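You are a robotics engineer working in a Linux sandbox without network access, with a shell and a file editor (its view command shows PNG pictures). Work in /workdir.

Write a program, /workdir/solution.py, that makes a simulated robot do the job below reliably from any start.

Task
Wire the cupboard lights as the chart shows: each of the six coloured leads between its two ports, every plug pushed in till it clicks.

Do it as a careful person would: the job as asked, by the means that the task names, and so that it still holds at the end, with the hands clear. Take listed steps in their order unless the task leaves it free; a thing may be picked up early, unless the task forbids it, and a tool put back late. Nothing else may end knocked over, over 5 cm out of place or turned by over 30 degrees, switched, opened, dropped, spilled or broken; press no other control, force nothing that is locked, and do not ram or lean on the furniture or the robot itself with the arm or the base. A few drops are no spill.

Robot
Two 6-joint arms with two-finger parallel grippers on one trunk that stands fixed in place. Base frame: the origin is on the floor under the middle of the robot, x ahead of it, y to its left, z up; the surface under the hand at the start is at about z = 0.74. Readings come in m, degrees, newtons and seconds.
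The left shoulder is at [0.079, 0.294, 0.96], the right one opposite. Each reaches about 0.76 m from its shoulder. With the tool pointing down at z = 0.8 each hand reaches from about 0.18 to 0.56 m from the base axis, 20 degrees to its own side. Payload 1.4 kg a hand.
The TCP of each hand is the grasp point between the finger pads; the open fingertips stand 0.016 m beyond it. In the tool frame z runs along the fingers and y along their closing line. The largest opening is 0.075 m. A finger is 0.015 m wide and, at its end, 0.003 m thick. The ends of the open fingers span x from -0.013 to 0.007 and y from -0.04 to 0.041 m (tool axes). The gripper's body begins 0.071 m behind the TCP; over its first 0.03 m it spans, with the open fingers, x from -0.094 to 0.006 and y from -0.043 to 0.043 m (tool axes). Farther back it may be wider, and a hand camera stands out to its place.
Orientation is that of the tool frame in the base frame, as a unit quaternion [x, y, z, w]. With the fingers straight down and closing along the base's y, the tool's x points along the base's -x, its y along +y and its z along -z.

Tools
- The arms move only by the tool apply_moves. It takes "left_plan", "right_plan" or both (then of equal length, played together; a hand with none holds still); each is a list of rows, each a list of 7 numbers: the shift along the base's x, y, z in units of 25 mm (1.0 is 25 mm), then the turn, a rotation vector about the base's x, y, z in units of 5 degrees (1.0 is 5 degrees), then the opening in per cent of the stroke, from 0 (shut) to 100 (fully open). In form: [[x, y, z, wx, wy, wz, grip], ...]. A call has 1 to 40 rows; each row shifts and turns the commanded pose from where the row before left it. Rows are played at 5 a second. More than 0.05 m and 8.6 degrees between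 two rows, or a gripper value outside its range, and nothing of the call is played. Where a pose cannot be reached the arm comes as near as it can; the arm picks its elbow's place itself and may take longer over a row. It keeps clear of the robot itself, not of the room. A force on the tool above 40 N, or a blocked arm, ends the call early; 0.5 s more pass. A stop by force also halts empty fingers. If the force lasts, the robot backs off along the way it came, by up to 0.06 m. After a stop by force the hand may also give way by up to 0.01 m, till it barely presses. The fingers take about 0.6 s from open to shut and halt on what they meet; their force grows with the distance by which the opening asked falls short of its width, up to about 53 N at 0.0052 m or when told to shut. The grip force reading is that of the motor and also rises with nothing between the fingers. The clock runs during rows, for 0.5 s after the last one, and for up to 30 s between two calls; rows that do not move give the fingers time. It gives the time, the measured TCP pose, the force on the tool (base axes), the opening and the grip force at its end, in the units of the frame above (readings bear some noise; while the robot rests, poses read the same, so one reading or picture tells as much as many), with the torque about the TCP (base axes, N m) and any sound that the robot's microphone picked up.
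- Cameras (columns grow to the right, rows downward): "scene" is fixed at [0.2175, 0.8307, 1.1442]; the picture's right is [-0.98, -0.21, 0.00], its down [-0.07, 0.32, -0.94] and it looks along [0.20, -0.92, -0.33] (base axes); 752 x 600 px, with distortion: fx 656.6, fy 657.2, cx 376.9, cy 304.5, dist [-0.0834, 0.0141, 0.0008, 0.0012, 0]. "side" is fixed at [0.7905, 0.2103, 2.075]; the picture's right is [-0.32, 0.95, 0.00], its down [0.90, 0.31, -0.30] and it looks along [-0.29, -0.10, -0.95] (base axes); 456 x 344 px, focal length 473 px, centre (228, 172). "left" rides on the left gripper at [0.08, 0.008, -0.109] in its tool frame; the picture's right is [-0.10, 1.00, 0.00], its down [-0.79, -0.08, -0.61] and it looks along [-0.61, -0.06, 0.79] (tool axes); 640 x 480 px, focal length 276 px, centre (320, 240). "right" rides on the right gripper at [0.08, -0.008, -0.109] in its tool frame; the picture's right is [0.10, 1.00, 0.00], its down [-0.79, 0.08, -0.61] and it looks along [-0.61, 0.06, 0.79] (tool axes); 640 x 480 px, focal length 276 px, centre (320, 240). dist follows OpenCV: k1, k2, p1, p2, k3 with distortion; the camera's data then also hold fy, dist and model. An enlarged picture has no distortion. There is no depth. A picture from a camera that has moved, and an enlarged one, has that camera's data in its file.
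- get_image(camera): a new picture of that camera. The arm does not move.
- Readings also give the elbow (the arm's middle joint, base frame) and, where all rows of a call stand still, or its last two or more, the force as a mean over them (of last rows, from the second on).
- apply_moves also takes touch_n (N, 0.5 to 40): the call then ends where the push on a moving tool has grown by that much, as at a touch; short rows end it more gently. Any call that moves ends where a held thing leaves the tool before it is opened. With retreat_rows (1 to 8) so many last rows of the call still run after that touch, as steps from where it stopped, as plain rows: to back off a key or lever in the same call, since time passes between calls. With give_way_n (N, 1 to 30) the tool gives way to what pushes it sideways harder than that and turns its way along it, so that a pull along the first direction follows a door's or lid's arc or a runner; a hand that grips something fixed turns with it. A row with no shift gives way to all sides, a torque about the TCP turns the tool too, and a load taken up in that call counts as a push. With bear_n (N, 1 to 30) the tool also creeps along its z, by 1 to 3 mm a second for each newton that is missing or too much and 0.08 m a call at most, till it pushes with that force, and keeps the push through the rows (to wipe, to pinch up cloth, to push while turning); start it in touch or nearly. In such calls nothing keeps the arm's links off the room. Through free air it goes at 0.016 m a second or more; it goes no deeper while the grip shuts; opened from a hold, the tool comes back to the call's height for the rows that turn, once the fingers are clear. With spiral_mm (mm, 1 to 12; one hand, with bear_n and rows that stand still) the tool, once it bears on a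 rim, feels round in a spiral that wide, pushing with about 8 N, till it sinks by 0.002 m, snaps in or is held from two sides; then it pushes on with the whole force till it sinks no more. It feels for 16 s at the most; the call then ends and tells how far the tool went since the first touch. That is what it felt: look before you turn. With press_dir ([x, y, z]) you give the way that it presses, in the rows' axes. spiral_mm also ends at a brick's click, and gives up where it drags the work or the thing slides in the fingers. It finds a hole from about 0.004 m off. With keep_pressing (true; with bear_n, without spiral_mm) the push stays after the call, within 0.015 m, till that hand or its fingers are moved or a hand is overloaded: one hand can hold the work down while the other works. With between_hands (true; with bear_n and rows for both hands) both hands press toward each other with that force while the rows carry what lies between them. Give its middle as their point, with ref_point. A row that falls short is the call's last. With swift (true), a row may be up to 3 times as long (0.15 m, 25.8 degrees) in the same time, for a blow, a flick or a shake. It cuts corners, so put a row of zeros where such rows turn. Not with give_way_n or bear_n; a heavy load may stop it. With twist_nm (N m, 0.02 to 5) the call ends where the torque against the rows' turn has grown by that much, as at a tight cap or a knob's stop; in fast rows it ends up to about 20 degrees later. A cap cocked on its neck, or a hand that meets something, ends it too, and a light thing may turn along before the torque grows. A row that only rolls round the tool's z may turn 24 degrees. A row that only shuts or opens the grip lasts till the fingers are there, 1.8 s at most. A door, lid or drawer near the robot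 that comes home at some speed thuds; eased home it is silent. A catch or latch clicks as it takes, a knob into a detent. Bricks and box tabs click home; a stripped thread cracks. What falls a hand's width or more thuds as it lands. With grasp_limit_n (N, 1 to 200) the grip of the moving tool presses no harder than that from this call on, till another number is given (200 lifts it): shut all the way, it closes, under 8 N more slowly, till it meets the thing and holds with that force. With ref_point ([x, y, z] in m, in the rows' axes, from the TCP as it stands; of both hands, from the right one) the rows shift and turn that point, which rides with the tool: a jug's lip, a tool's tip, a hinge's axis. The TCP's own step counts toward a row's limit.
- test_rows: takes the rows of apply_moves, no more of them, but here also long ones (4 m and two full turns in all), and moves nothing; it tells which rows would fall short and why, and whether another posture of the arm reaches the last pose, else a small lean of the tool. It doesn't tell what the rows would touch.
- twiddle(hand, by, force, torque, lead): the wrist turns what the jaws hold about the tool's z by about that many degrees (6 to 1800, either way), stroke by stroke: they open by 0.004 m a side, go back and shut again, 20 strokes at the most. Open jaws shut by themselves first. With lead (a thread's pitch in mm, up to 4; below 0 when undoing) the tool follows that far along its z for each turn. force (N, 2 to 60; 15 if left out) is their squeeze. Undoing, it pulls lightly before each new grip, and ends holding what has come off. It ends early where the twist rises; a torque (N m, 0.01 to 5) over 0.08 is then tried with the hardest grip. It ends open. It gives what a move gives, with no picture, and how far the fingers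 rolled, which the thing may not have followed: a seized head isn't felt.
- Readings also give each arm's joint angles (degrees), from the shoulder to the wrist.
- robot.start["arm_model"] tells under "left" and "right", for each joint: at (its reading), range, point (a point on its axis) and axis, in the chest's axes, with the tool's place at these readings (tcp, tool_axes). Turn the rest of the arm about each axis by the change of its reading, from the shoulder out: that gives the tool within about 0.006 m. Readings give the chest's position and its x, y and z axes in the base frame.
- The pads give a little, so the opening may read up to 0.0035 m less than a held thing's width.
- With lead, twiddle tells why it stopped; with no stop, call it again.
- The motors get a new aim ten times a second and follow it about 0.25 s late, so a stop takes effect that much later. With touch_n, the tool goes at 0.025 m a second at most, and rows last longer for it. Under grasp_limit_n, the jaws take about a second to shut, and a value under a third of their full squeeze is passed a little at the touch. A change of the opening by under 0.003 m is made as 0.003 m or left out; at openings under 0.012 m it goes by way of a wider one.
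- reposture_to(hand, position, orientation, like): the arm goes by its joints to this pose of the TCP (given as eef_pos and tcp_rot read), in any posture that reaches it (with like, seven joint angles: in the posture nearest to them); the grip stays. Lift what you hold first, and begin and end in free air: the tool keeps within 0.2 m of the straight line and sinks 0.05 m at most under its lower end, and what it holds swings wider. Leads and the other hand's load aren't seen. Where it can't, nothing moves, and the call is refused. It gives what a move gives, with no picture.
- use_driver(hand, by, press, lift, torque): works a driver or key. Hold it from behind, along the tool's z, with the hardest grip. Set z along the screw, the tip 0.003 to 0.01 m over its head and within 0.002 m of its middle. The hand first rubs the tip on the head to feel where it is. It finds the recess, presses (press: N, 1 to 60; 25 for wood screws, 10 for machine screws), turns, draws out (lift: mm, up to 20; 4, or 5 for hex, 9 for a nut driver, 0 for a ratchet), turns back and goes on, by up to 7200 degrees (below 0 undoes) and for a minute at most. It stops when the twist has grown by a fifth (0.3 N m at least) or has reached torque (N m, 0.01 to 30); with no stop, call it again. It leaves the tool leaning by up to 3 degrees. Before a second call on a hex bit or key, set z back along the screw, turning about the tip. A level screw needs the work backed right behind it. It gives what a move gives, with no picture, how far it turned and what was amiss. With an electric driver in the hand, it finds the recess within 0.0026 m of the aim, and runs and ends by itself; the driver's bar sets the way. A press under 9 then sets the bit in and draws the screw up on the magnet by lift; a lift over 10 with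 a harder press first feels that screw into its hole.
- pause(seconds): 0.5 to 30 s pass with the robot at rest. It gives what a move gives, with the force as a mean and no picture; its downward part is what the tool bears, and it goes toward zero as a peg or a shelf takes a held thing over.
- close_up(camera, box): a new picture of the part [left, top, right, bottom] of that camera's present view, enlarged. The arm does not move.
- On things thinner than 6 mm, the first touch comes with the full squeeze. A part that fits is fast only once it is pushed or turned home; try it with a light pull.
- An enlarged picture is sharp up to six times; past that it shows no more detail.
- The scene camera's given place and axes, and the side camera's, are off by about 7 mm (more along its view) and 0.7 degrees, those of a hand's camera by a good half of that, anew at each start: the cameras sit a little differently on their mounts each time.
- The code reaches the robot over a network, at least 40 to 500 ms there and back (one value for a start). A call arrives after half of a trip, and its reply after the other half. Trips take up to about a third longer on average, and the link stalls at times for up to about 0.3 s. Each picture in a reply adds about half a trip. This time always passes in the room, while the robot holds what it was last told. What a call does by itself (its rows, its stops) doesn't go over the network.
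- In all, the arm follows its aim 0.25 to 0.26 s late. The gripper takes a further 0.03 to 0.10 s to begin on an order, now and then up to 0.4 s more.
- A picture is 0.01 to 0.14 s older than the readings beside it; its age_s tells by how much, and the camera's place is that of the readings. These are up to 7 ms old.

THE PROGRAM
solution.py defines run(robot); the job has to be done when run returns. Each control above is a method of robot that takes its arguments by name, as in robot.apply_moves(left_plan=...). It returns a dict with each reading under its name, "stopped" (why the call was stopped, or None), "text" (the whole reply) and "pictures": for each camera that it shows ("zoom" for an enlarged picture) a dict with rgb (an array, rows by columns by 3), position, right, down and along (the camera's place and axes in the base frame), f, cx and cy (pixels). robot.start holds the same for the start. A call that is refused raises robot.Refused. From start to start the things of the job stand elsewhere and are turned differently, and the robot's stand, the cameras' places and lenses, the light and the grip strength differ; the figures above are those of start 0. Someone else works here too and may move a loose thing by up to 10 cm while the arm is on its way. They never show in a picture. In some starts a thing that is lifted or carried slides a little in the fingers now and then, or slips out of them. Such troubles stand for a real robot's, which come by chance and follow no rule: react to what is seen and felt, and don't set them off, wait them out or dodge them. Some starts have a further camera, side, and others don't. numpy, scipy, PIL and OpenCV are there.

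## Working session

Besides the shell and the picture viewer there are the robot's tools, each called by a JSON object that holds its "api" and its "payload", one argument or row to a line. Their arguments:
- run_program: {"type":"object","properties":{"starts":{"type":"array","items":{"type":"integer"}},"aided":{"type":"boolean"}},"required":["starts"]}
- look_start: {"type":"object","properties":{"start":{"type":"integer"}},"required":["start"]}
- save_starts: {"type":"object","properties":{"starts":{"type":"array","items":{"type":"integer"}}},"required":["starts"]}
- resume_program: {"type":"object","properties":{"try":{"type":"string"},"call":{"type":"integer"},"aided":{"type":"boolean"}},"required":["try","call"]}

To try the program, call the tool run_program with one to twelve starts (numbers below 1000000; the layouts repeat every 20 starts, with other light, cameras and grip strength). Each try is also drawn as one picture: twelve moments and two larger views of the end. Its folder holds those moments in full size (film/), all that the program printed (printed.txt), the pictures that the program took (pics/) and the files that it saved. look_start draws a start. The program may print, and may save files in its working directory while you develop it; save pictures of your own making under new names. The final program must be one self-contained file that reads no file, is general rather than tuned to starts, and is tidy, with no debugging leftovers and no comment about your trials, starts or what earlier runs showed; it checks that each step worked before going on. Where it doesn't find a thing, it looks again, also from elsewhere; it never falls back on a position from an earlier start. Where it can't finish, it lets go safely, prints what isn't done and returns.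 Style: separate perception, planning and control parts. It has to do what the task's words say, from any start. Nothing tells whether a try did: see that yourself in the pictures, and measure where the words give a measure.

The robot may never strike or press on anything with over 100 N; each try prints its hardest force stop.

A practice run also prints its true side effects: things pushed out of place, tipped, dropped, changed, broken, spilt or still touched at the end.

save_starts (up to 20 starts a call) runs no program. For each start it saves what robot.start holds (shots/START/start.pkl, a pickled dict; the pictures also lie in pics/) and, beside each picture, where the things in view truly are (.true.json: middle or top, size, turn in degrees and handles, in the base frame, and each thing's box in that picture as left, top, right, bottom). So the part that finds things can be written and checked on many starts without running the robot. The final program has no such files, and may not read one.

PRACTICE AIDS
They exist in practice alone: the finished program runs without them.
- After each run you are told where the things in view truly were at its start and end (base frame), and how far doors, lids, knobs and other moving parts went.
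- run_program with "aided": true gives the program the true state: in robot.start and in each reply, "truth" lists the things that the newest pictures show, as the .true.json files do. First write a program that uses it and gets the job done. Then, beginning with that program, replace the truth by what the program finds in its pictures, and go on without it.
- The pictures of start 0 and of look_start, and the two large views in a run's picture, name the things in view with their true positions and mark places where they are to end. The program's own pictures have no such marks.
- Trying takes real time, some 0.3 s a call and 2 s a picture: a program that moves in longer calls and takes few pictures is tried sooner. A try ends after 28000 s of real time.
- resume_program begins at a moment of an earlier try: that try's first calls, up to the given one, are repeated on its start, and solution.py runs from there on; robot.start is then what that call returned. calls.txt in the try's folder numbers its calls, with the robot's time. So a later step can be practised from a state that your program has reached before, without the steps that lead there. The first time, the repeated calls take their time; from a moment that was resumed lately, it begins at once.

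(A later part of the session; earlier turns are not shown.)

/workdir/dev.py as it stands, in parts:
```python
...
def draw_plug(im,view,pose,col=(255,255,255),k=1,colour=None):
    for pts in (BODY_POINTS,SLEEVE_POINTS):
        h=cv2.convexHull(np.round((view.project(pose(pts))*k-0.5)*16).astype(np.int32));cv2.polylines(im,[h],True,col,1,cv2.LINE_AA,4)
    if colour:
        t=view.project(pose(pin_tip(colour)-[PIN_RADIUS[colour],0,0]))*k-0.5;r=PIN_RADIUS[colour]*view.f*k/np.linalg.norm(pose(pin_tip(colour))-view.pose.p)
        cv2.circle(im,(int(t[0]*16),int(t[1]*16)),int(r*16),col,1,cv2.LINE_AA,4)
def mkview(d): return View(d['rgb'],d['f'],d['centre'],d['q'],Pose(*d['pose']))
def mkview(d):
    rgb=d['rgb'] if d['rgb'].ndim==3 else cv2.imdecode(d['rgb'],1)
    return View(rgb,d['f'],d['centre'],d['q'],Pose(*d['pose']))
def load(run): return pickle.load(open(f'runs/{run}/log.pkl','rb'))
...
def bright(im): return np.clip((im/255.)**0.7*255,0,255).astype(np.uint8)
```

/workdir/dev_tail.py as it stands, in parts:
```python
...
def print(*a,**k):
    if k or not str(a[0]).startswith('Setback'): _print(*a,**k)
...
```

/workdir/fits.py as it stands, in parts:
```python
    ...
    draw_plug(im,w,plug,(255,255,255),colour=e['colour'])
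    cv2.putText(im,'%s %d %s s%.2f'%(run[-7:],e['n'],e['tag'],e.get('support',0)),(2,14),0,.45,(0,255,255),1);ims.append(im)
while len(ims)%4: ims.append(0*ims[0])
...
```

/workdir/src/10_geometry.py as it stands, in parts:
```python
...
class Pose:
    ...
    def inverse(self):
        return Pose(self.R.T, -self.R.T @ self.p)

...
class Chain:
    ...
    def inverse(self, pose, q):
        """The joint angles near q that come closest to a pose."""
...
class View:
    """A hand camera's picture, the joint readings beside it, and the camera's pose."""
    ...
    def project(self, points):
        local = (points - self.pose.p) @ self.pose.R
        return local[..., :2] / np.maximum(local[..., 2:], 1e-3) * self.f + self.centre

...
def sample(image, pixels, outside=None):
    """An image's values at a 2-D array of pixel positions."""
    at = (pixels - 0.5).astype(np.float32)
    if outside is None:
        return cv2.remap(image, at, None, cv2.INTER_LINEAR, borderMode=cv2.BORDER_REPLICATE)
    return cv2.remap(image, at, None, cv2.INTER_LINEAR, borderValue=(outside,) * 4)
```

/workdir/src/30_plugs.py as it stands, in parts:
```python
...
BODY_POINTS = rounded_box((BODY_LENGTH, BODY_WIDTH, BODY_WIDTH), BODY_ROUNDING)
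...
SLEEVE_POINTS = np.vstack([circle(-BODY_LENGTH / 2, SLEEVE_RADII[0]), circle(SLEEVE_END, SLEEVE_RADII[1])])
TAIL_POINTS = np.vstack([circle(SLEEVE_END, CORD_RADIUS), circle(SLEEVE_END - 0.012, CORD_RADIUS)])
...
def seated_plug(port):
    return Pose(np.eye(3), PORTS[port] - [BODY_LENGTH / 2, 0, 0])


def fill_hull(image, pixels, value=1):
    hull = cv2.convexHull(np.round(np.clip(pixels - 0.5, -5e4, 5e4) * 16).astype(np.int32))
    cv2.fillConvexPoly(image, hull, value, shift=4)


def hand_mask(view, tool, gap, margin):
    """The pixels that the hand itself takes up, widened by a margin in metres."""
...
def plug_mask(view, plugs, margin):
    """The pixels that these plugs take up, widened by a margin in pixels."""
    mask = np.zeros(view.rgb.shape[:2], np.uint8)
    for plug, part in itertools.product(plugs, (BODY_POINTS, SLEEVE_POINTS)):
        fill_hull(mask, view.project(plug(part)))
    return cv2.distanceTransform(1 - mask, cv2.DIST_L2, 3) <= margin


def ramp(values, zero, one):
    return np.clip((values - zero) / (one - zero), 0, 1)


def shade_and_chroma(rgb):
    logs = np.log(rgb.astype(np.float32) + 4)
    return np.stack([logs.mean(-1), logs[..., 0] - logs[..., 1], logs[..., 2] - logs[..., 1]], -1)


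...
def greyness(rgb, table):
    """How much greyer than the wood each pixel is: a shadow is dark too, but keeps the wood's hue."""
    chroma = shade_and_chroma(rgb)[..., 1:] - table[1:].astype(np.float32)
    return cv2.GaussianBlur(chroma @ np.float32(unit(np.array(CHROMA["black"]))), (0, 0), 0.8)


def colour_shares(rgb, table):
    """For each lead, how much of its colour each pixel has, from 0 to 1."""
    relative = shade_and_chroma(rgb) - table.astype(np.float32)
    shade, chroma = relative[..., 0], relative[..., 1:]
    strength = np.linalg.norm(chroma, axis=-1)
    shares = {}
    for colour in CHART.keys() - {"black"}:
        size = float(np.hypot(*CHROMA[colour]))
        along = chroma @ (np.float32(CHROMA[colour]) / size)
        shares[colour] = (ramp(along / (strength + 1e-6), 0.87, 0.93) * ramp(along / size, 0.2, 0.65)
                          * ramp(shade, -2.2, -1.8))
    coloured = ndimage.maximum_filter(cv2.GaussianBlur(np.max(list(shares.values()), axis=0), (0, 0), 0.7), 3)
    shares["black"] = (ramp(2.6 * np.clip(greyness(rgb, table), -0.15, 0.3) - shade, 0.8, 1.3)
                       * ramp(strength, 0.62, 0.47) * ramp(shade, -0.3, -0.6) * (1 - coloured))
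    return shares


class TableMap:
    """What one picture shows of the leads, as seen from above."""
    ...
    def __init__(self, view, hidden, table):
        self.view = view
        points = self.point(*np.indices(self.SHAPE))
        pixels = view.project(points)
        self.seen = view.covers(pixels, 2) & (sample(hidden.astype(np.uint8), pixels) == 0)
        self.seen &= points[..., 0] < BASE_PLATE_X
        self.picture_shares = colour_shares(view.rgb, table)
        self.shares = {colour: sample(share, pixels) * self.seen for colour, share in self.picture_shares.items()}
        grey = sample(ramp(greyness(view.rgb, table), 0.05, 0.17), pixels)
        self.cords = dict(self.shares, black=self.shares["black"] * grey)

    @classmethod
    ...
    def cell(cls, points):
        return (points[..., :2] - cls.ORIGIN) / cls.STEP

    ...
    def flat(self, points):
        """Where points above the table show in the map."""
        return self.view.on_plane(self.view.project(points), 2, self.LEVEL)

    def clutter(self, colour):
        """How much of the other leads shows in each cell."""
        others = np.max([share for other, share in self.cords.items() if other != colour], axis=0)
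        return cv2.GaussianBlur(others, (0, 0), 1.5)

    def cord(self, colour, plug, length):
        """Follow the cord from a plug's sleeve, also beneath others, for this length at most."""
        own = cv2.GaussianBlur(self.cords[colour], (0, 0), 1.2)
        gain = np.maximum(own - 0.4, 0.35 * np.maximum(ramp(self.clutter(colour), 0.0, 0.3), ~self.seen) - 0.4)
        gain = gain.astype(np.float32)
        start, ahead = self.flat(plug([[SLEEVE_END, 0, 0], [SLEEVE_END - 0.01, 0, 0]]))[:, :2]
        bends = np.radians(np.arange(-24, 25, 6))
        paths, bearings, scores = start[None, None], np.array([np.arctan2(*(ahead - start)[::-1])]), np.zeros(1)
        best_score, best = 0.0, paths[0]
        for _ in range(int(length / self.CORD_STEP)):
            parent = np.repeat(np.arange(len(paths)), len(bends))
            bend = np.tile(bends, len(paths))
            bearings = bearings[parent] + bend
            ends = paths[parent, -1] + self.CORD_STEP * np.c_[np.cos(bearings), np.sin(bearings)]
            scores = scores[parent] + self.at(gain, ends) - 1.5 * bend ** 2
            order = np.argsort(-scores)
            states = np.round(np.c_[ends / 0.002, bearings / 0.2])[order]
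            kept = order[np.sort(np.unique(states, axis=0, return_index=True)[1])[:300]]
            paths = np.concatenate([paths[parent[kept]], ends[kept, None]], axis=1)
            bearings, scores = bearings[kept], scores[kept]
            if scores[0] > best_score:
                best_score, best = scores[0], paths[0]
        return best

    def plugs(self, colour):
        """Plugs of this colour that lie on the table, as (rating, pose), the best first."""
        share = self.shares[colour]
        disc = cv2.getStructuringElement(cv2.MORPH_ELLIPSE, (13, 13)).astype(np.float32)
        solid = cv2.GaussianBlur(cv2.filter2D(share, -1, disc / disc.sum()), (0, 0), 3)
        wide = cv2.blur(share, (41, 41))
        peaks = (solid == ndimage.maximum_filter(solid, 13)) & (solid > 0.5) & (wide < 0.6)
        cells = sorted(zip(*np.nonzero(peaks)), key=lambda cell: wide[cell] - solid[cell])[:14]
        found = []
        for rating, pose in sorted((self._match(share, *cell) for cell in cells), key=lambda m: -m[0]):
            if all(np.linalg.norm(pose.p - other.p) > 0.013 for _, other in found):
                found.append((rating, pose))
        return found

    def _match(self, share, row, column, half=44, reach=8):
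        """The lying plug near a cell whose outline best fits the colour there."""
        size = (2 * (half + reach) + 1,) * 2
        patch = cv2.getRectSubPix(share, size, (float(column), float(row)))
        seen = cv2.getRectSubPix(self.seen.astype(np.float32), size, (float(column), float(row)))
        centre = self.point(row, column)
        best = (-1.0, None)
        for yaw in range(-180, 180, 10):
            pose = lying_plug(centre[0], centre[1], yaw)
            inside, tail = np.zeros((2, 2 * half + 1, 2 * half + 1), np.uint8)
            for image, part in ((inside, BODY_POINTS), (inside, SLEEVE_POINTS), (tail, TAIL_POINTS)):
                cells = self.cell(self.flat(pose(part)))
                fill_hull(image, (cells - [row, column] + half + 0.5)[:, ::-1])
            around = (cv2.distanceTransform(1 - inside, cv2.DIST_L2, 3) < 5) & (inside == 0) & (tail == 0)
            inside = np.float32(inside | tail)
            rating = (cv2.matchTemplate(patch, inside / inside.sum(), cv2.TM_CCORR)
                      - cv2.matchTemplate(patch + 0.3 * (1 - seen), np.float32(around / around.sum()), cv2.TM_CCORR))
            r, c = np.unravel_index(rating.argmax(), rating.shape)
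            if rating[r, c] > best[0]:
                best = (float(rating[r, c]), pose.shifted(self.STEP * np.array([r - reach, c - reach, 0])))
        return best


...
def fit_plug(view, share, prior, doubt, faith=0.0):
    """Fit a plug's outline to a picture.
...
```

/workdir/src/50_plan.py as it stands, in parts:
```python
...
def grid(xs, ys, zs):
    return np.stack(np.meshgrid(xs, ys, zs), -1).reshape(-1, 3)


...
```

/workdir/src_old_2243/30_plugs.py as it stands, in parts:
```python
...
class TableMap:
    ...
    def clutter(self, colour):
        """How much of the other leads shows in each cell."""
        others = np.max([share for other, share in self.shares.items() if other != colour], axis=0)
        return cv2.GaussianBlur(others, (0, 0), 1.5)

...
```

```bash
cd /workdir && cat fits.py overs.py mont.py; cat > lost.py <<'EOF'
from dev import *
ims=[]
for run in sys.argv[1:]:
    for r in load(run):
        if r['tag']=='lost':
            v=mkview(r['v']);im=bright(v.rgb[...,::-1]).copy();draw_plug(im,v,Pose(*r['plug']),(0,255,255))
            c=v.project(Pose(*r['plug']).p).astype(int);x0=int(np.clip(c[0]-130,0,im.shape[1]-260));y0=int(np.clip(c[1]-130,0,im.shape[0]-260))
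            im=im[y0:y0+260,x0:x0+260].copy();cv2.putText(im,'%s %d %s'%(run[9:],r['n'],r['stage']),(2,14),0,.5,(255,255,255),1);ims.append(im)
print(len(ims))
ims+= [0*ims[0]]*(-len(ims)%7)
cv2.imwrite('v/l.png',np.vstack([np.hstack(ims[i:i+7]) for i in range(0,len(ims),7)]))
EOF
python lost.py 016_start0 016_start5 016_start6 016_start8 016_start11
```

```text
# fits.py RUN:n,n,... -> v/f.png ; prior red, fit white
from dev import *
ims=[]
for arg in sys.argv[1:]:
  run,ns=arg.split(':');L=load(run);v=None;done=set()
  for e in L:
    if e.get('v') is not None: vv=e['v']
    if e['tag'] not in('fit','lost','miss','home') or e['n'] not in map(int,ns.split(',')) or e['n'] in done: continue
    done.add(e['n']);v=mkview(vv);plug=Pose(*e['plug']);c=v.project(plug.p);s=v.f/np.linalg.norm(plug.p-v.pose.p)*.028;k=150/s
    M=np.array([[k,0,150-k*c[0]],[0,k,150-k*c[1]]]);im=bright(cv2.warpAffine(v.rgb[...,::-1].copy(),M,(300,300),flags=cv2.INTER_CUBIC))
    w=View(None,v.f*k,k*(v.centre-c)+150+(k-1)*-.5,v.q,v.pose)
    if 'prior' in e: draw_plug(im,w,Pose(*e['prior']),(0,0,255))
    draw_plug(im,w,plug,(255,255,255),colour=e['colour'])
    cv2.putText(im,'%s %d %s s%.2f'%(run[-7:],e['n'],e['tag'],e.get('support',0)),(2,14),0,.45,(0,255,255),1);ims.append(im)
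while len(ims)%4: ims.append(0*ims[0])
cv2.imwrite('v/f.png',np.vstack([np.hstack(ims[i:i+4]) for i in range(0,len(ims),4)]))
from dev import *
run=sys.argv[1];sel=[int(a) for a in sys.argv[2:]]
ims=[]
for d in load(run):
    if d['tag']=='over' and (not sel or sel[0]<=d['n']<=sel[1]):
        v=mkview(d['v']);yc=round(v.pose.p[1],2);im,f=topview(v,yc+0.24,yc-0.24,0.05,-0.31)
        for c,l in d['lying'].items():
            for R,p in l:
                P=Pose(R,p);cv2.arrowedLine(im,f(P([0.02,0,0])),f(P([0.04,0,0])),(255,255,255),1,cv2.LINE_AA,tipLength=.3)
        cv2.putText(im,'%d y%.0f'%(d['n'],yc*1e3),(5,350),0,.7,(255,255,255),2);ims.append(im)
mont(ims[:20],'v/o.png',5 if len(ims)>12 else 4,400 if len(ims)>12 else 480)
import sys,cv2,numpy as np
def mont(ims,out,cols=3,w=512):
    o=[]
    for im in ims:
        if isinstance(im,str): im=cv2.imread(im)
        h=int(w*0.75); s=min(w/im.shape[1],h/im.shape[0])
        im=cv2.resize(im,None,fx=s,fy=s,interpolation=cv2.INTER_AREA if s<1 else cv2.INTER_CUBIC)
        c=np.zeros((h,w,3),np.uint8); c[:im.shape[0],:im.shape[1]]=im[:h,:w]; o.append(c)
    while len(o)%cols: o.append(np.zeros_like(o[0]))
    cv2.imwrite(out,np.vstack([np.hstack(o[i:i+cols]) for i in range(0,len(o),cols)]))
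if __name__=='__main__':
    mont(sys.argv[4:],sys.argv[1],int(sys.argv[2]),int(sys.argv[3]))
33
```

View /workdir/v/l.png

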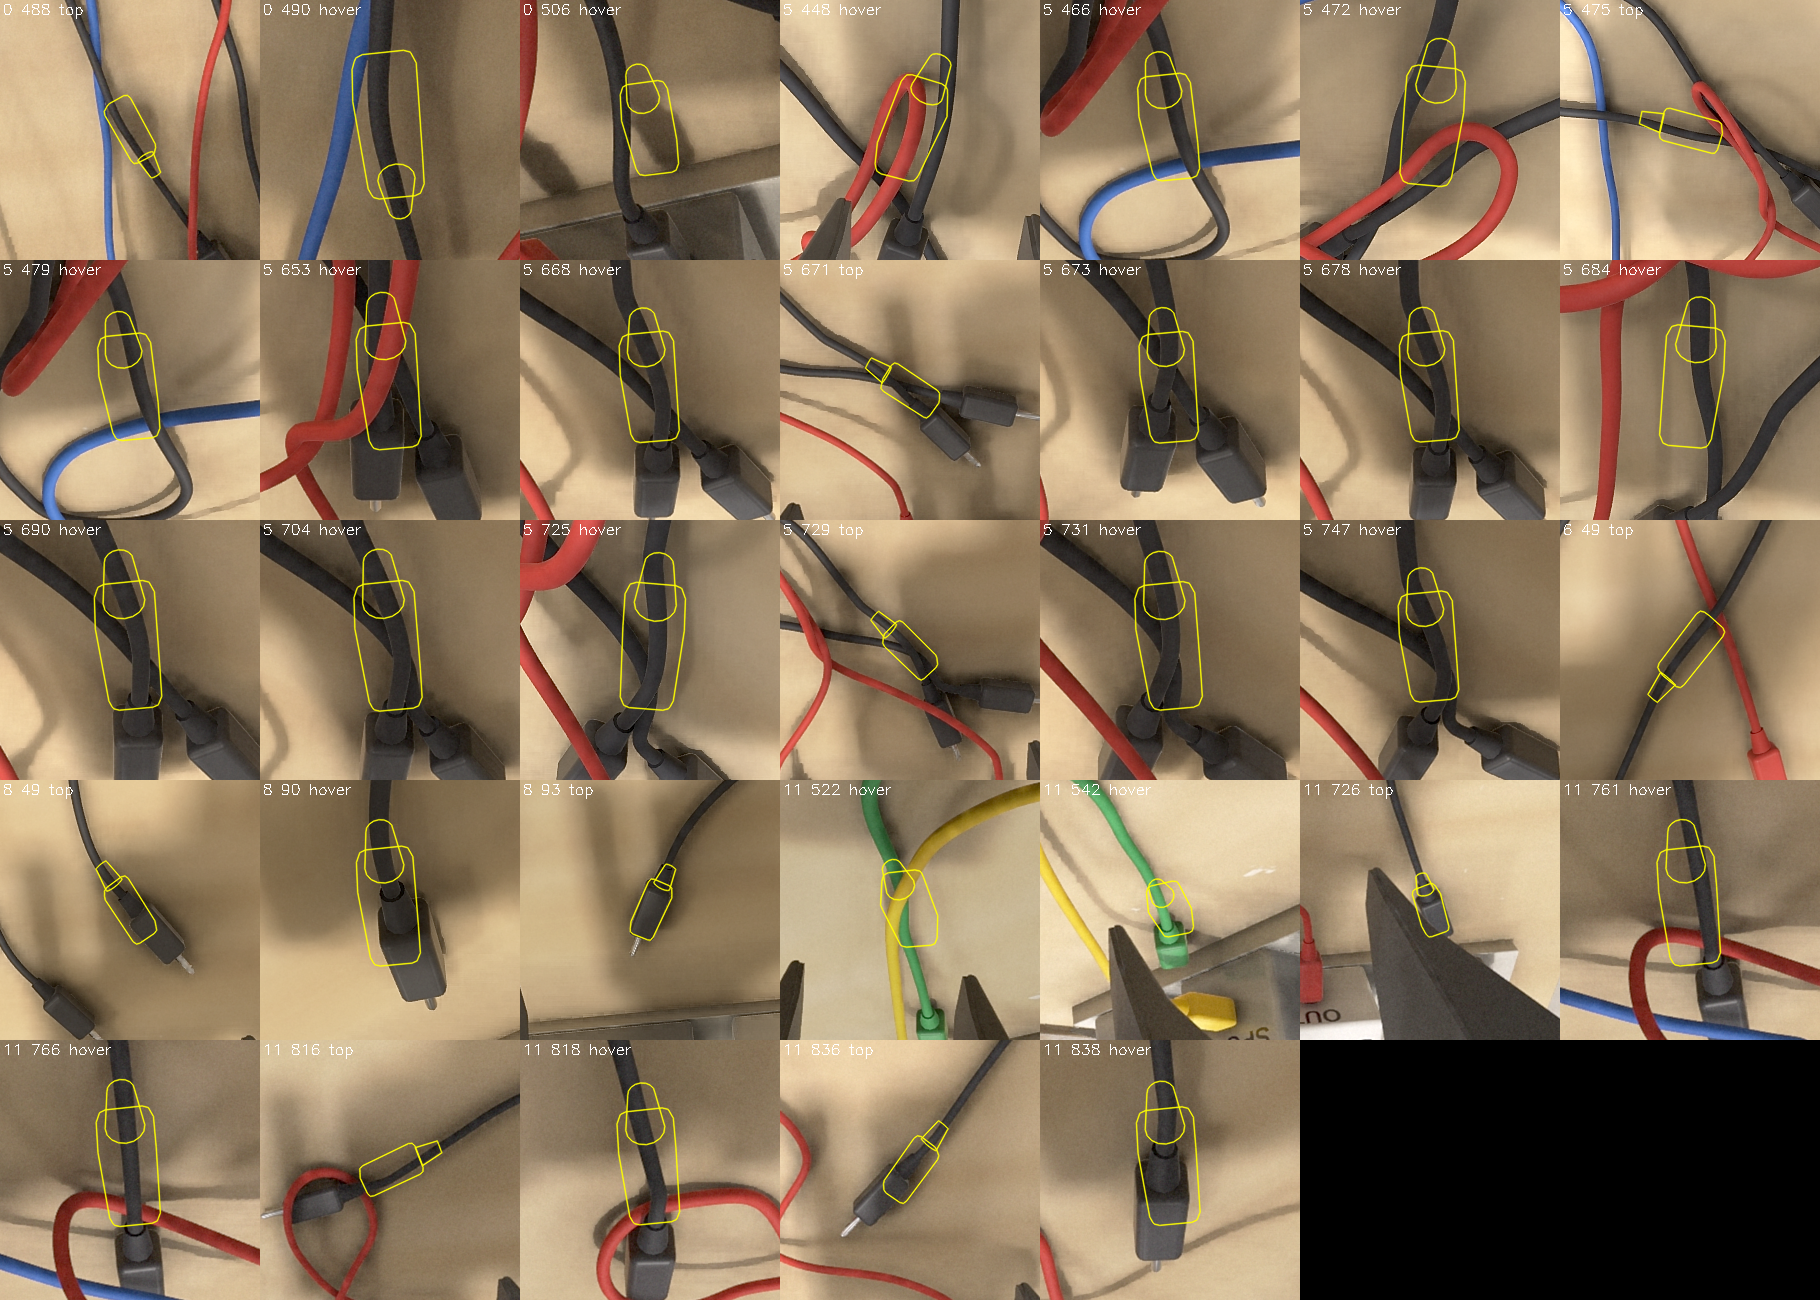

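```bash
cd /workdir && cat > t_bl.py <<'EOF'
from dev import *
ims=[]
for arg in sys.argv[1:]:
  run,ns=arg.split(':');ns=list(map(int,ns.split(',')))
  for r in load(run):
    if r.get('v') is not None and r['n'] in ns and r['tag'] in('lost','over','fit'):
        v=mkview(r['v']);t=r['table']
        rel=shade_and_chroma(v.rgb)-t;g=greyness(v.rgb,t);b=colour_shares(v.rgb,t)['black']
        if r['tag']=='over': P=[Pose(*p) for p in r['lying']['black']];c=v.project(P[0].p).astype(int);h=70
        else: c=v.project(Pose(*r['plug']).p).astype(int);h=130
        x0=int(np.clip(c[0]-h,0,640-2*h));y0=int(np.clip(c[1]-h,0,480-2*h));sl=np.s_[y0:y0+2*h,x0:x0+2*h]
        G=lambda a:cv2.cvtColor(np.uint8(np.clip(a,0,1)*255),cv2.COLOR_GRAY2BGR)
        col=[bright(v.rgb[...,::-1])[sl],G(-rel[...,0]/2)[sl],G((g+.1)/.5)[sl],G(b)[sl]]
        im=np.vstack([cv2.resize(a,(230,230)) for a in col]);cv2.putText(im,'%s %d'%(run[9:],r['n']),(2,14),0,.5,(255,255,255),1);ims.append(im);print(run,r['n'],t)
cv2.imwrite('v/l.png',np.hstack(ims))
EOF
python t_bl.py 016_start5:670,671,729 016_start8:46,49,93 016_start11:815,816,836
```

```text
016_start5 670 [ 5.1726  0.1951 -0.3267]
016_start5 671 [ 5.1726  0.1951 -0.3267]
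016_start5 729 [ 5.2269  0.1921 -0.3268]
016_start8 46 [ 5.0195  0.1995 -0.3776]
016_start8 49 [ 4.9754  0.2024 -0.3801]
016_start8 93 [ 5.0995  0.2012 -0.377 ]
016_start11 815 [ 5.0918  0.1766 -0.2957]
016_start11 816 [ 5.0918  0.1766 -0.2957]
016_start11 836 [ 5.0355  0.1836 -0.297 ]
```

View /workdir/v/l.png

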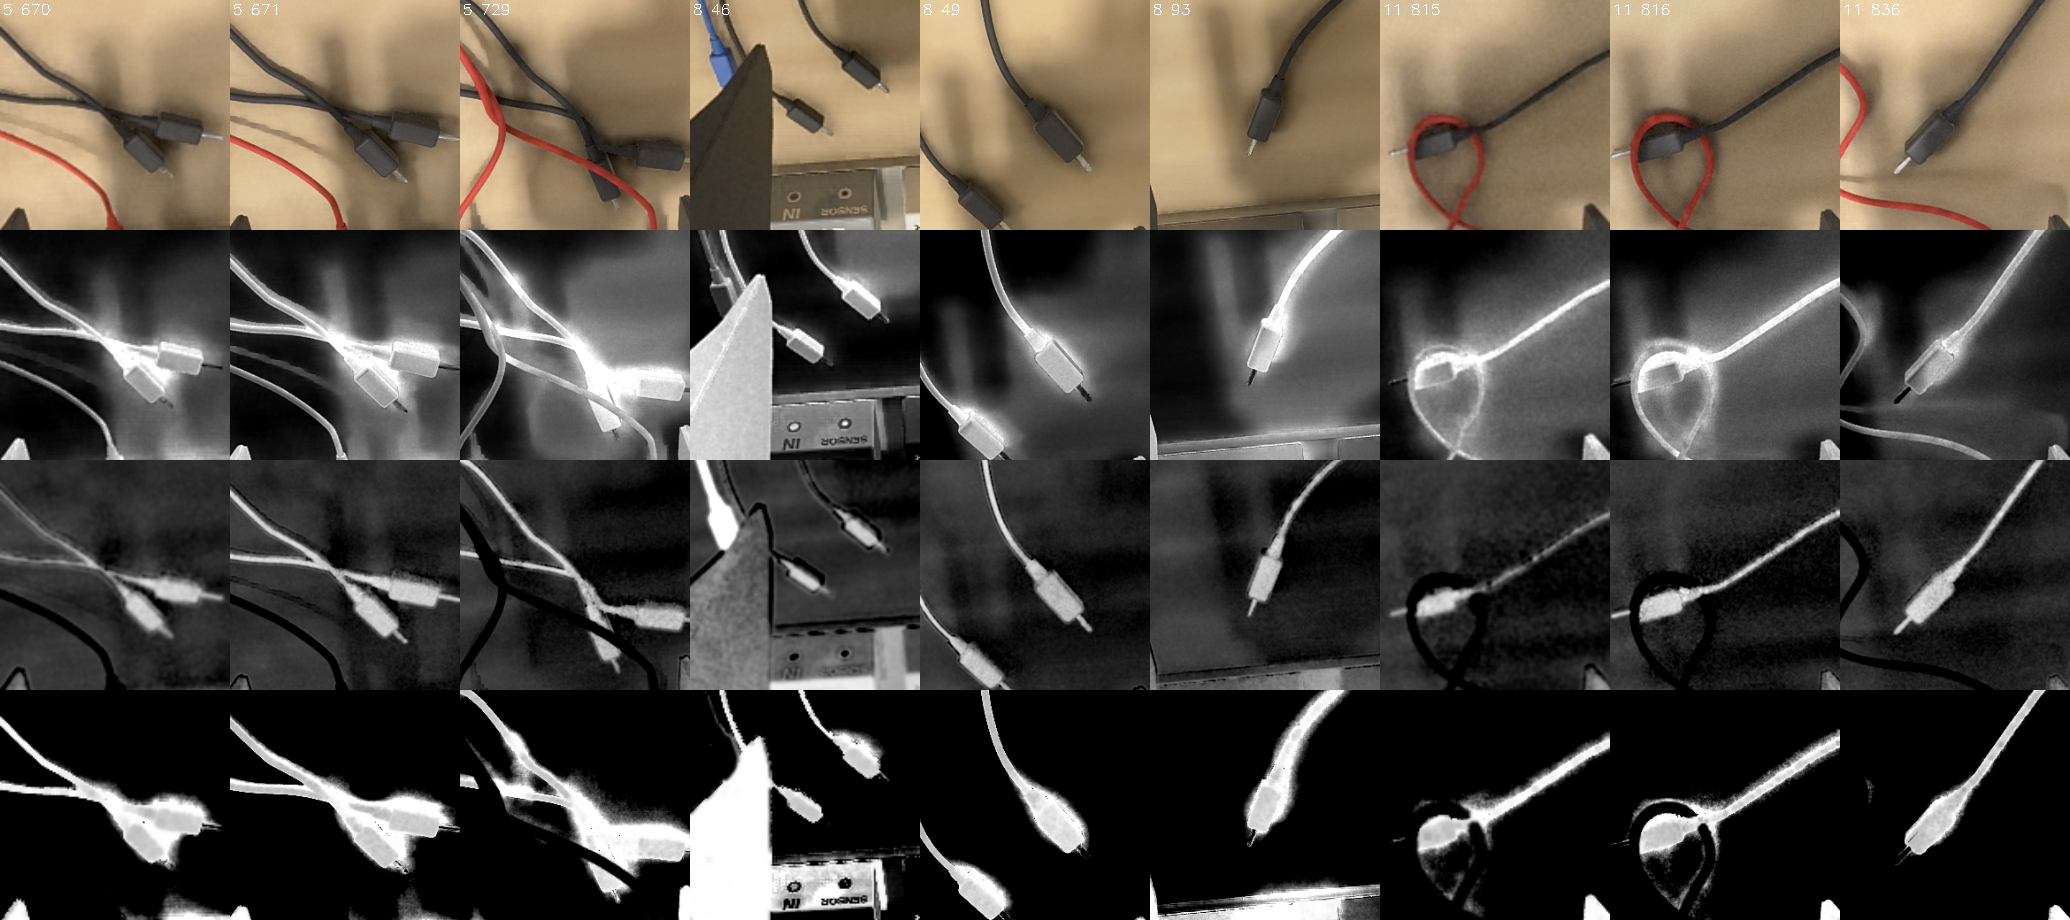

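```bash
cd /workdir && python - <<'EOF'
p='src/30_plugs.py';s=open(p).read()
old=s[s.index('    shares["black"] = (ramp(2.6'):s.index('    return shares')]
new='''    dark = ramp(strength, 0.62, 0.47) * ramp(shade, -0.3, -0.6) * (1 - coloured)
    shares["black"] = dark * np.maximum(ramp(greyness(rgb, table), G0, G1), GD * ramp(shade, -1.0, -1.5))
'''
s=s.replace(old,new).replace('def colour_shares(','G0,G1,GD=0.06,0.2,0.3\ndef colour_shares(')
open(p,'w').write(s)
EOF
cat > t_bl2.py <<'EOF'
from dev import *
ims=[];kind=sys.argv[1];k=0
for run in sys.argv[2:]:
  seated=set()
  for r in load(run):
    if r['tag']=='over': seated=r['seated']
    if r.get('v') is None or {0,2}<=seated: continue
    if kind=='over':
        if r['tag']!='over' or r['v']['pose'][1][1]<-.3: continue
    elif r['tag'] not in('fit','lost') or r['colour']!='black' or r['stage']!=kind: continue
    v=mkview(r['v']);tool=Pose(*r['tool']);hid=hand_mask(v,tool,r['gap'],.003)|plug_mask(v,[seated_plug(p) for p in seated],.003*v.f/.3)
    m=TableMap(v,hid,r['table']);F=m.plugs('black')[:3]
    if not F: print(run,r['n'],'none');continue
    P=[p for s,p in F if s>.25] or [F[0][1]];c=np.mean([v.project(p.p) for p in P],0);sc=v.f/np.linalg.norm(P[0].p-v.pose.p);h=max(.05*sc,1.3*np.abs(np.array([v.project(p.p) for p in P])-c).max());kk=110/h
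    M=np.array([[kk,0,110-kk*c[0]],[0,kk,110-kk*c[1]]]);im=bright(cv2.warpAffine(v.rgb[...,::-1].copy(),M,(220,220),flags=cv2.INTER_CUBIC))
    w=View(None,v.f*kk,kk*(v.centre-c)+110+(kk-1)*-.5,v.q,v.pose)
    for s,p in F:
        if s>.25:
            if kind!='over' and s>.35: p=fit_plug(v,m.picture_shares['black'],p,np.array([0.003,0.003,1e-4,0.01,0.01,0.15]))[0]
            draw_plug(im,w,p,(0,255,0) if s>.4 else (0,0,255));cv2.putText(im,'%.0f'%(s*100),tuple(w.project(p.p).astype(int)+[12,0]),0,.45,(255,255,0),1)
    cv2.putText(im,'%s %d (%d)'%(run[1:3]+run[9:],r['n'],2-len(seated&{0,2})),(2,14),0,.45,(255,255,255),1);ims.append(im)
print(len(ims));ims=ims[::-(-len(ims)//54)]
ims+=[0*ims[0]]*(-len(ims)%9)
cv2.imwrite('v/l.png',np.vstack([np.hstack(ims[i:i+9]) for i in range(0,len(ims),9)]))
EOF
time python t_bl2.py over 016_start0 016_start3 016_start5 016_start6 016_start8 016_start11
```

```text
016_start11 754 none
016_start11 756 none
79
real	0m14.739s
user	0m15.194s
sys	0m0.546s
```

View /workdir/v/l.png

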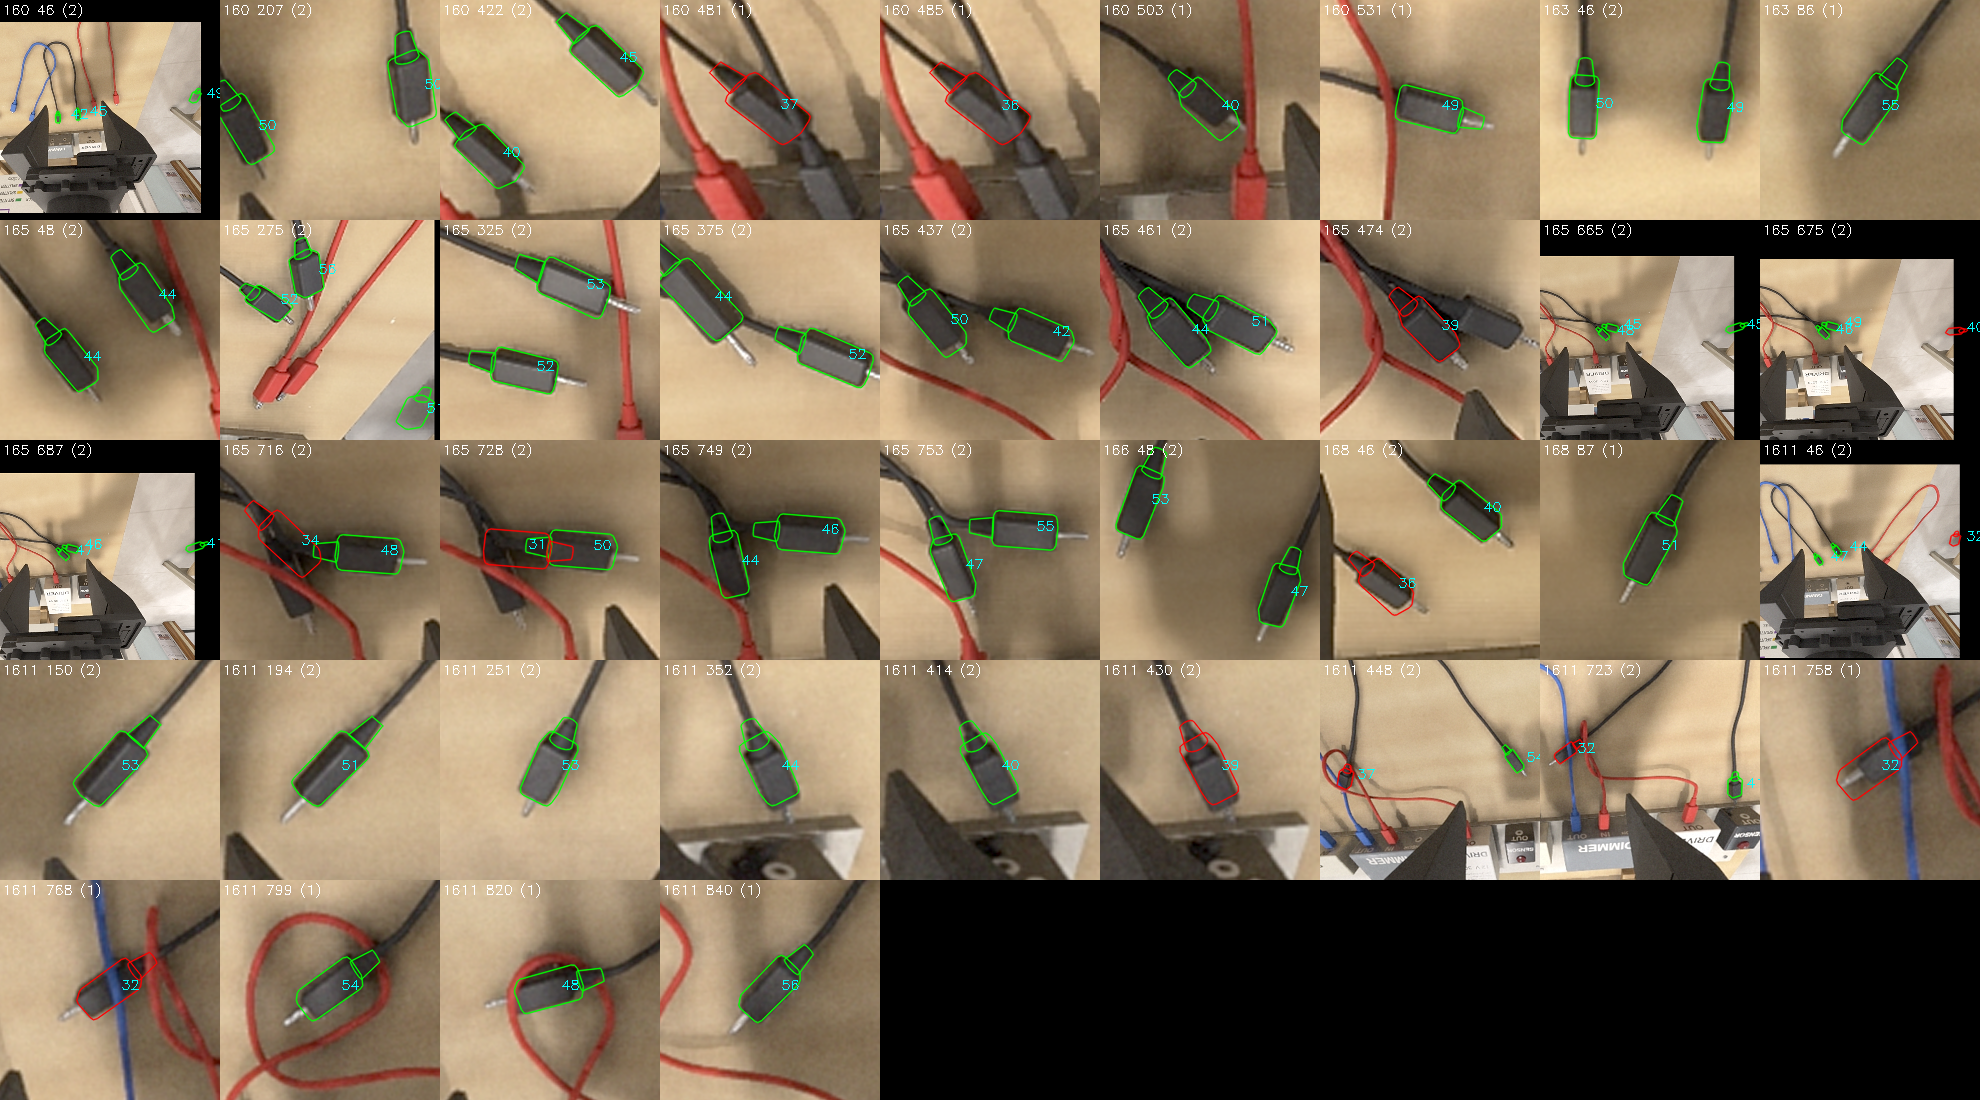

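```bash
cd /workdir && cat > t_bl3.py <<'EOF'
from dev import *
import dev
D=[]
for run in sorted(glob.glob('runs/01[236]_*')):
  run=run[5:];seated=set()
  try: L=load(run)
  except Exception: continue
  for r in L:
    if r['tag']=='over': seated=r['seated']
    if r.get('v') is None or {0,2}<=seated or r.get('table') is None: continue
    if r['tag']=='over':
        if r['v']['pose'][1][1]<-.3: continue
        kind='over'
    elif r['tag'] in('fit','lost') and r['colour']=='black' and r['stage'] in('top','hover'): kind=r['stage']
    else: continue
    D.append((run,r['n'],kind,r,set(seated)))
pickle.dump(D,open('v/black.pkl','wb'));print(len(D))
S={}
for run,n,kind,r,seated in D:
    v=mkview(r['v']);tool=Pose(*r['tool']);hid=hand_mask(v,tool,r['gap'],.003)|plug_mask(v,[seated_plug(p) for p in seated],.003*v.f/.3)
    m=TableMap(v,hid,r['table']);rel=shade_and_chroma(v.rgb)-r['table'];g=greyness(v.rgb,r['table'])
    for s,p in m.plugs('black')[:2]:
        if s>.45 and abs(p.p[1]-v.pose.p[1])<.2:
            p=fit_plug(v,m.picture_shares['black'],p,np.array([0.003,0.003,1e-4,0.01,0.01,0.15]))[0]
            f=lambda pts:(lambda px:(np.median(sample(np.float32(rel[...,0]),px[None])),np.median(sample(g,px[None]))))(v.project(p(pts)))
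            side=np.sign(p.inverse()(v.pose.p)[1])
            S.setdefault(kind,[]).append(f(grid(np.linspace(-.01,.01,5),[-.002,0,.002],.00635))+f(grid(np.linspace(.018,.026,5),0,0))+f(grid(np.linspace(-.022,-.016,4),0,0.002))+f(grid(np.linspace(-.01,.01,5),side*.00635,[-.002,0.002]))+f(grid(np.linspace(-.01,.01,5),[-.013,.013],-.006)))
for k,a in S.items(): print(k,len(a),'top, pin, sleeve, side, beside (shade, grey)');print(np.percentile(a,[0,5,25,50,75,95,100],axis=0).round(2))
EOF
time python t_bl3.py
```

```text
250
over 108 top, pin, sleeve, side, beside (shade, grey)
[[-1.78  0.24 -1.96 -0.22 -2.37  0.2  -2.04 -0.12 -1.42 -0.22]
 [-1.68  0.26 -0.82  0.06 -2.14  0.23 -1.97 -0.07 -1.15 -0.09]
 [-1.49  0.29 -0.59  0.12 -1.88  0.27 -1.68 -0.01 -0.97 -0.04]
 [-1.2   0.31 -0.38  0.16 -1.61  0.31 -1.48  0.03 -0.57 -0.02]
 [-1.02  0.32 -0.22  0.21 -1.22  0.32 -1.27  0.06 -0.27  0.  ]
 [-0.71  0.33 -0.04  0.26 -1.1   0.34 -0.87  0.12 -0.15  0.03]
 [-0.54  0.36  0.13  0.28 -0.26  0.36 -0.28  0.24 -0.09  0.13]]
top 93 top, pin, sleeve, side, beside (shade, grey)
[[-1.78  0.25 -1.79 -0.21 -2.19  0.25 -2.15 -0.11 -1.35 -0.16]
 [-1.71  0.26 -0.88  0.1  -2.04  0.27 -2.02 -0.02 -1.24 -0.09]
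 [-1.6   0.28 -0.59  0.2  -1.94  0.3  -1.72  0.04 -1.07 -0.06]
 [-1.52  0.3  -0.39  0.24 -1.77  0.32 -1.45  0.07 -0.93 -0.03]
 [-1.24  0.31 -0.19  0.27 -1.56  0.33 -1.23  0.11 -0.69 -0.02]
 [-1.05  0.32  0.1   0.3  -1.21  0.34 -1.04  0.17 -0.3   0.  ]
 [-0.7   0.33  0.25  0.32 -0.12  0.36 -0.82  0.2  -0.1   0.02]]
hover 65 top, pin, sleeve, side, beside (shade, grey)
[[-1.82  0.23 -1.61 -0.28 -2.26  0.26 -2.03 -0.06 -1.39 -0.23]
 [-1.7   0.24 -1.44  0.1  -2.06  0.27 -1.59 -0.03 -1.26 -0.08]
 [-1.56  0.28 -1.17  0.21 -1.92  0.3  -1.26  0.02 -0.98 -0.05]
 [-1.32  0.31 -0.97  0.27 -1.78  0.33 -1.09  0.05 -0.81 -0.02]
 [-1.07  0.32 -0.7   0.3  -1.53  0.34 -0.91  0.08 -0.51 -0.01]
 [-0.9   0.35 -0.28  0.34 -1.06  0.35 -0.68  0.14 -0.07  0.01]
 [-0.78  0.36 -0.07  1.04 -0.99  0.37 -0.61  0.2  -0.03  0.1 ]]
real	0m53.331s
user	0m54.330s
sys	0m1.644s
```

```bash
cd /workdir && python - <<'EOF'
p='src/30_plugs.py';s=open(p).read()
s=s.replace('G0,G1,GD=0.06,0.2,0.3\n','')
s=s.replace('''    dark = ramp(strength, 0.62, 0.47) * ramp(shade, -0.3, -0.6) * (1 - coloured)
    shares["black"] = dark * np.maximum(ramp(greyness(rgb, table), G0, G1), GD * ramp(shade, -1.0, -1.5))
''','''    dark = ramp(strength, 0.62, 0.47) * ramp(shade, -0.4, -0.75) * (1 - coloured)
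    shares["black"] = dark * np.maximum(ramp(greyness(rgb, table), 0.05, 0.19), 0.25 * ramp(shade, -1.1, -1.6))
''')
s=s.replace('''        grey = sample(ramp(greyness(view.rgb, table), 0.05, 0.17), pixels)
        self.cords = dict(self.shares, black=self.shares["black"] * grey)
''','''        self.grey = sample(ramp(greyness(view.rgb, table), 0.1, 0.2), pixels) * self.seen
''')
s=s.replace('self.cords.items()','self.shares.items()').replace('self.cords[colour]','self.shares[colour]')
s=s.replace('''        wide = cv2.blur(share, (41, 41))
        peaks = (solid == ndimage.maximum_filter(solid, 13)) & (solid > 0.5) & (wide < 0.6)''','''        wide = cv2.blur(np.maximum(share, self.grey), (41, 41)) / (cv2.blur(np.float32(self.seen), (41, 41)) + 0.01)
        peaks = (solid == ndimage.maximum_filter(solid, 13)) & (solid > 0.4) & (wide < 0.6)''')
s=s.replace("self._match(share, *cell)","self._match(colour, *cell)")
s=s.replace('''    def _match(self, share, row, column, half=44, reach=8):
        """The lying plug near a cell whose outline best fits the colour there."""
        size = (2 * (half + reach) + 1,) * 2
        patch = cv2.getRectSubPix(share, size''','''    def _match(self, colour, row, column, half=44, reach=8):
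        """The lying plug near a cell whose outline best fits the colour there. The sides of a
        black plug mirror the wood, so only its top counts."""
        shown = BODY_POINTS[BODY_POINTS[:, 2] > 0] if colour == "black" else BODY_POINTS
        size = (2 * (half + reach) + 1,) * 2
        patch = cv2.getRectSubPix(self.shares[colour], size''')
s=s.replace('''            inside, tail = np.zeros((2, 2 * half + 1, 2 * half + 1), np.uint8)
            for image, part in ((inside, BODY_POINTS), (inside, SLEEVE_POINTS), (tail, TAIL_POINTS)):
                cells = self.cell(self.flat(pose(part)))
                fill_hull(image, (cells - [row, column] + half + 0.5)[:, ::-1])
            around = (cv2.distanceTransform(1 - inside, cv2.DIST_L2, 3) < 5) & (inside == 0) & (tail == 0)
            inside = np.float32(inside | tail)
''','''            body, top, sleeve, tail = masks = np.zeros((4, 2 * half + 1, 2 * half + 1), np.uint8)
            for mask, part in zip(masks, (BODY_POINTS, shown, SLEEVE_POINTS, TAIL_POINTS)):
                fill_hull(mask, (self.cell(self.flat(pose(part))) - [row, column] + half + 0.5)[:, ::-1])
            around = (cv2.distanceTransform(1 - (body | sleeve), cv2.DIST_L2, 3) < 5) & ~masks.any(0)
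            inside = np.float32(top | sleeve | tail)
''')
open(p,'w').write(s)
EOF
sed -i 's/if s>.25/if s>.3/g' t_bl2.py; time python t_bl2.py over 016_start0 016_start3 016_start5 016_start6 016_start8 016_start11 013_start0 013_start3 013_start5 013_start6
```

```text
120
real	0m23.017s
user	0m23.772s
sys	0m0.671s
```

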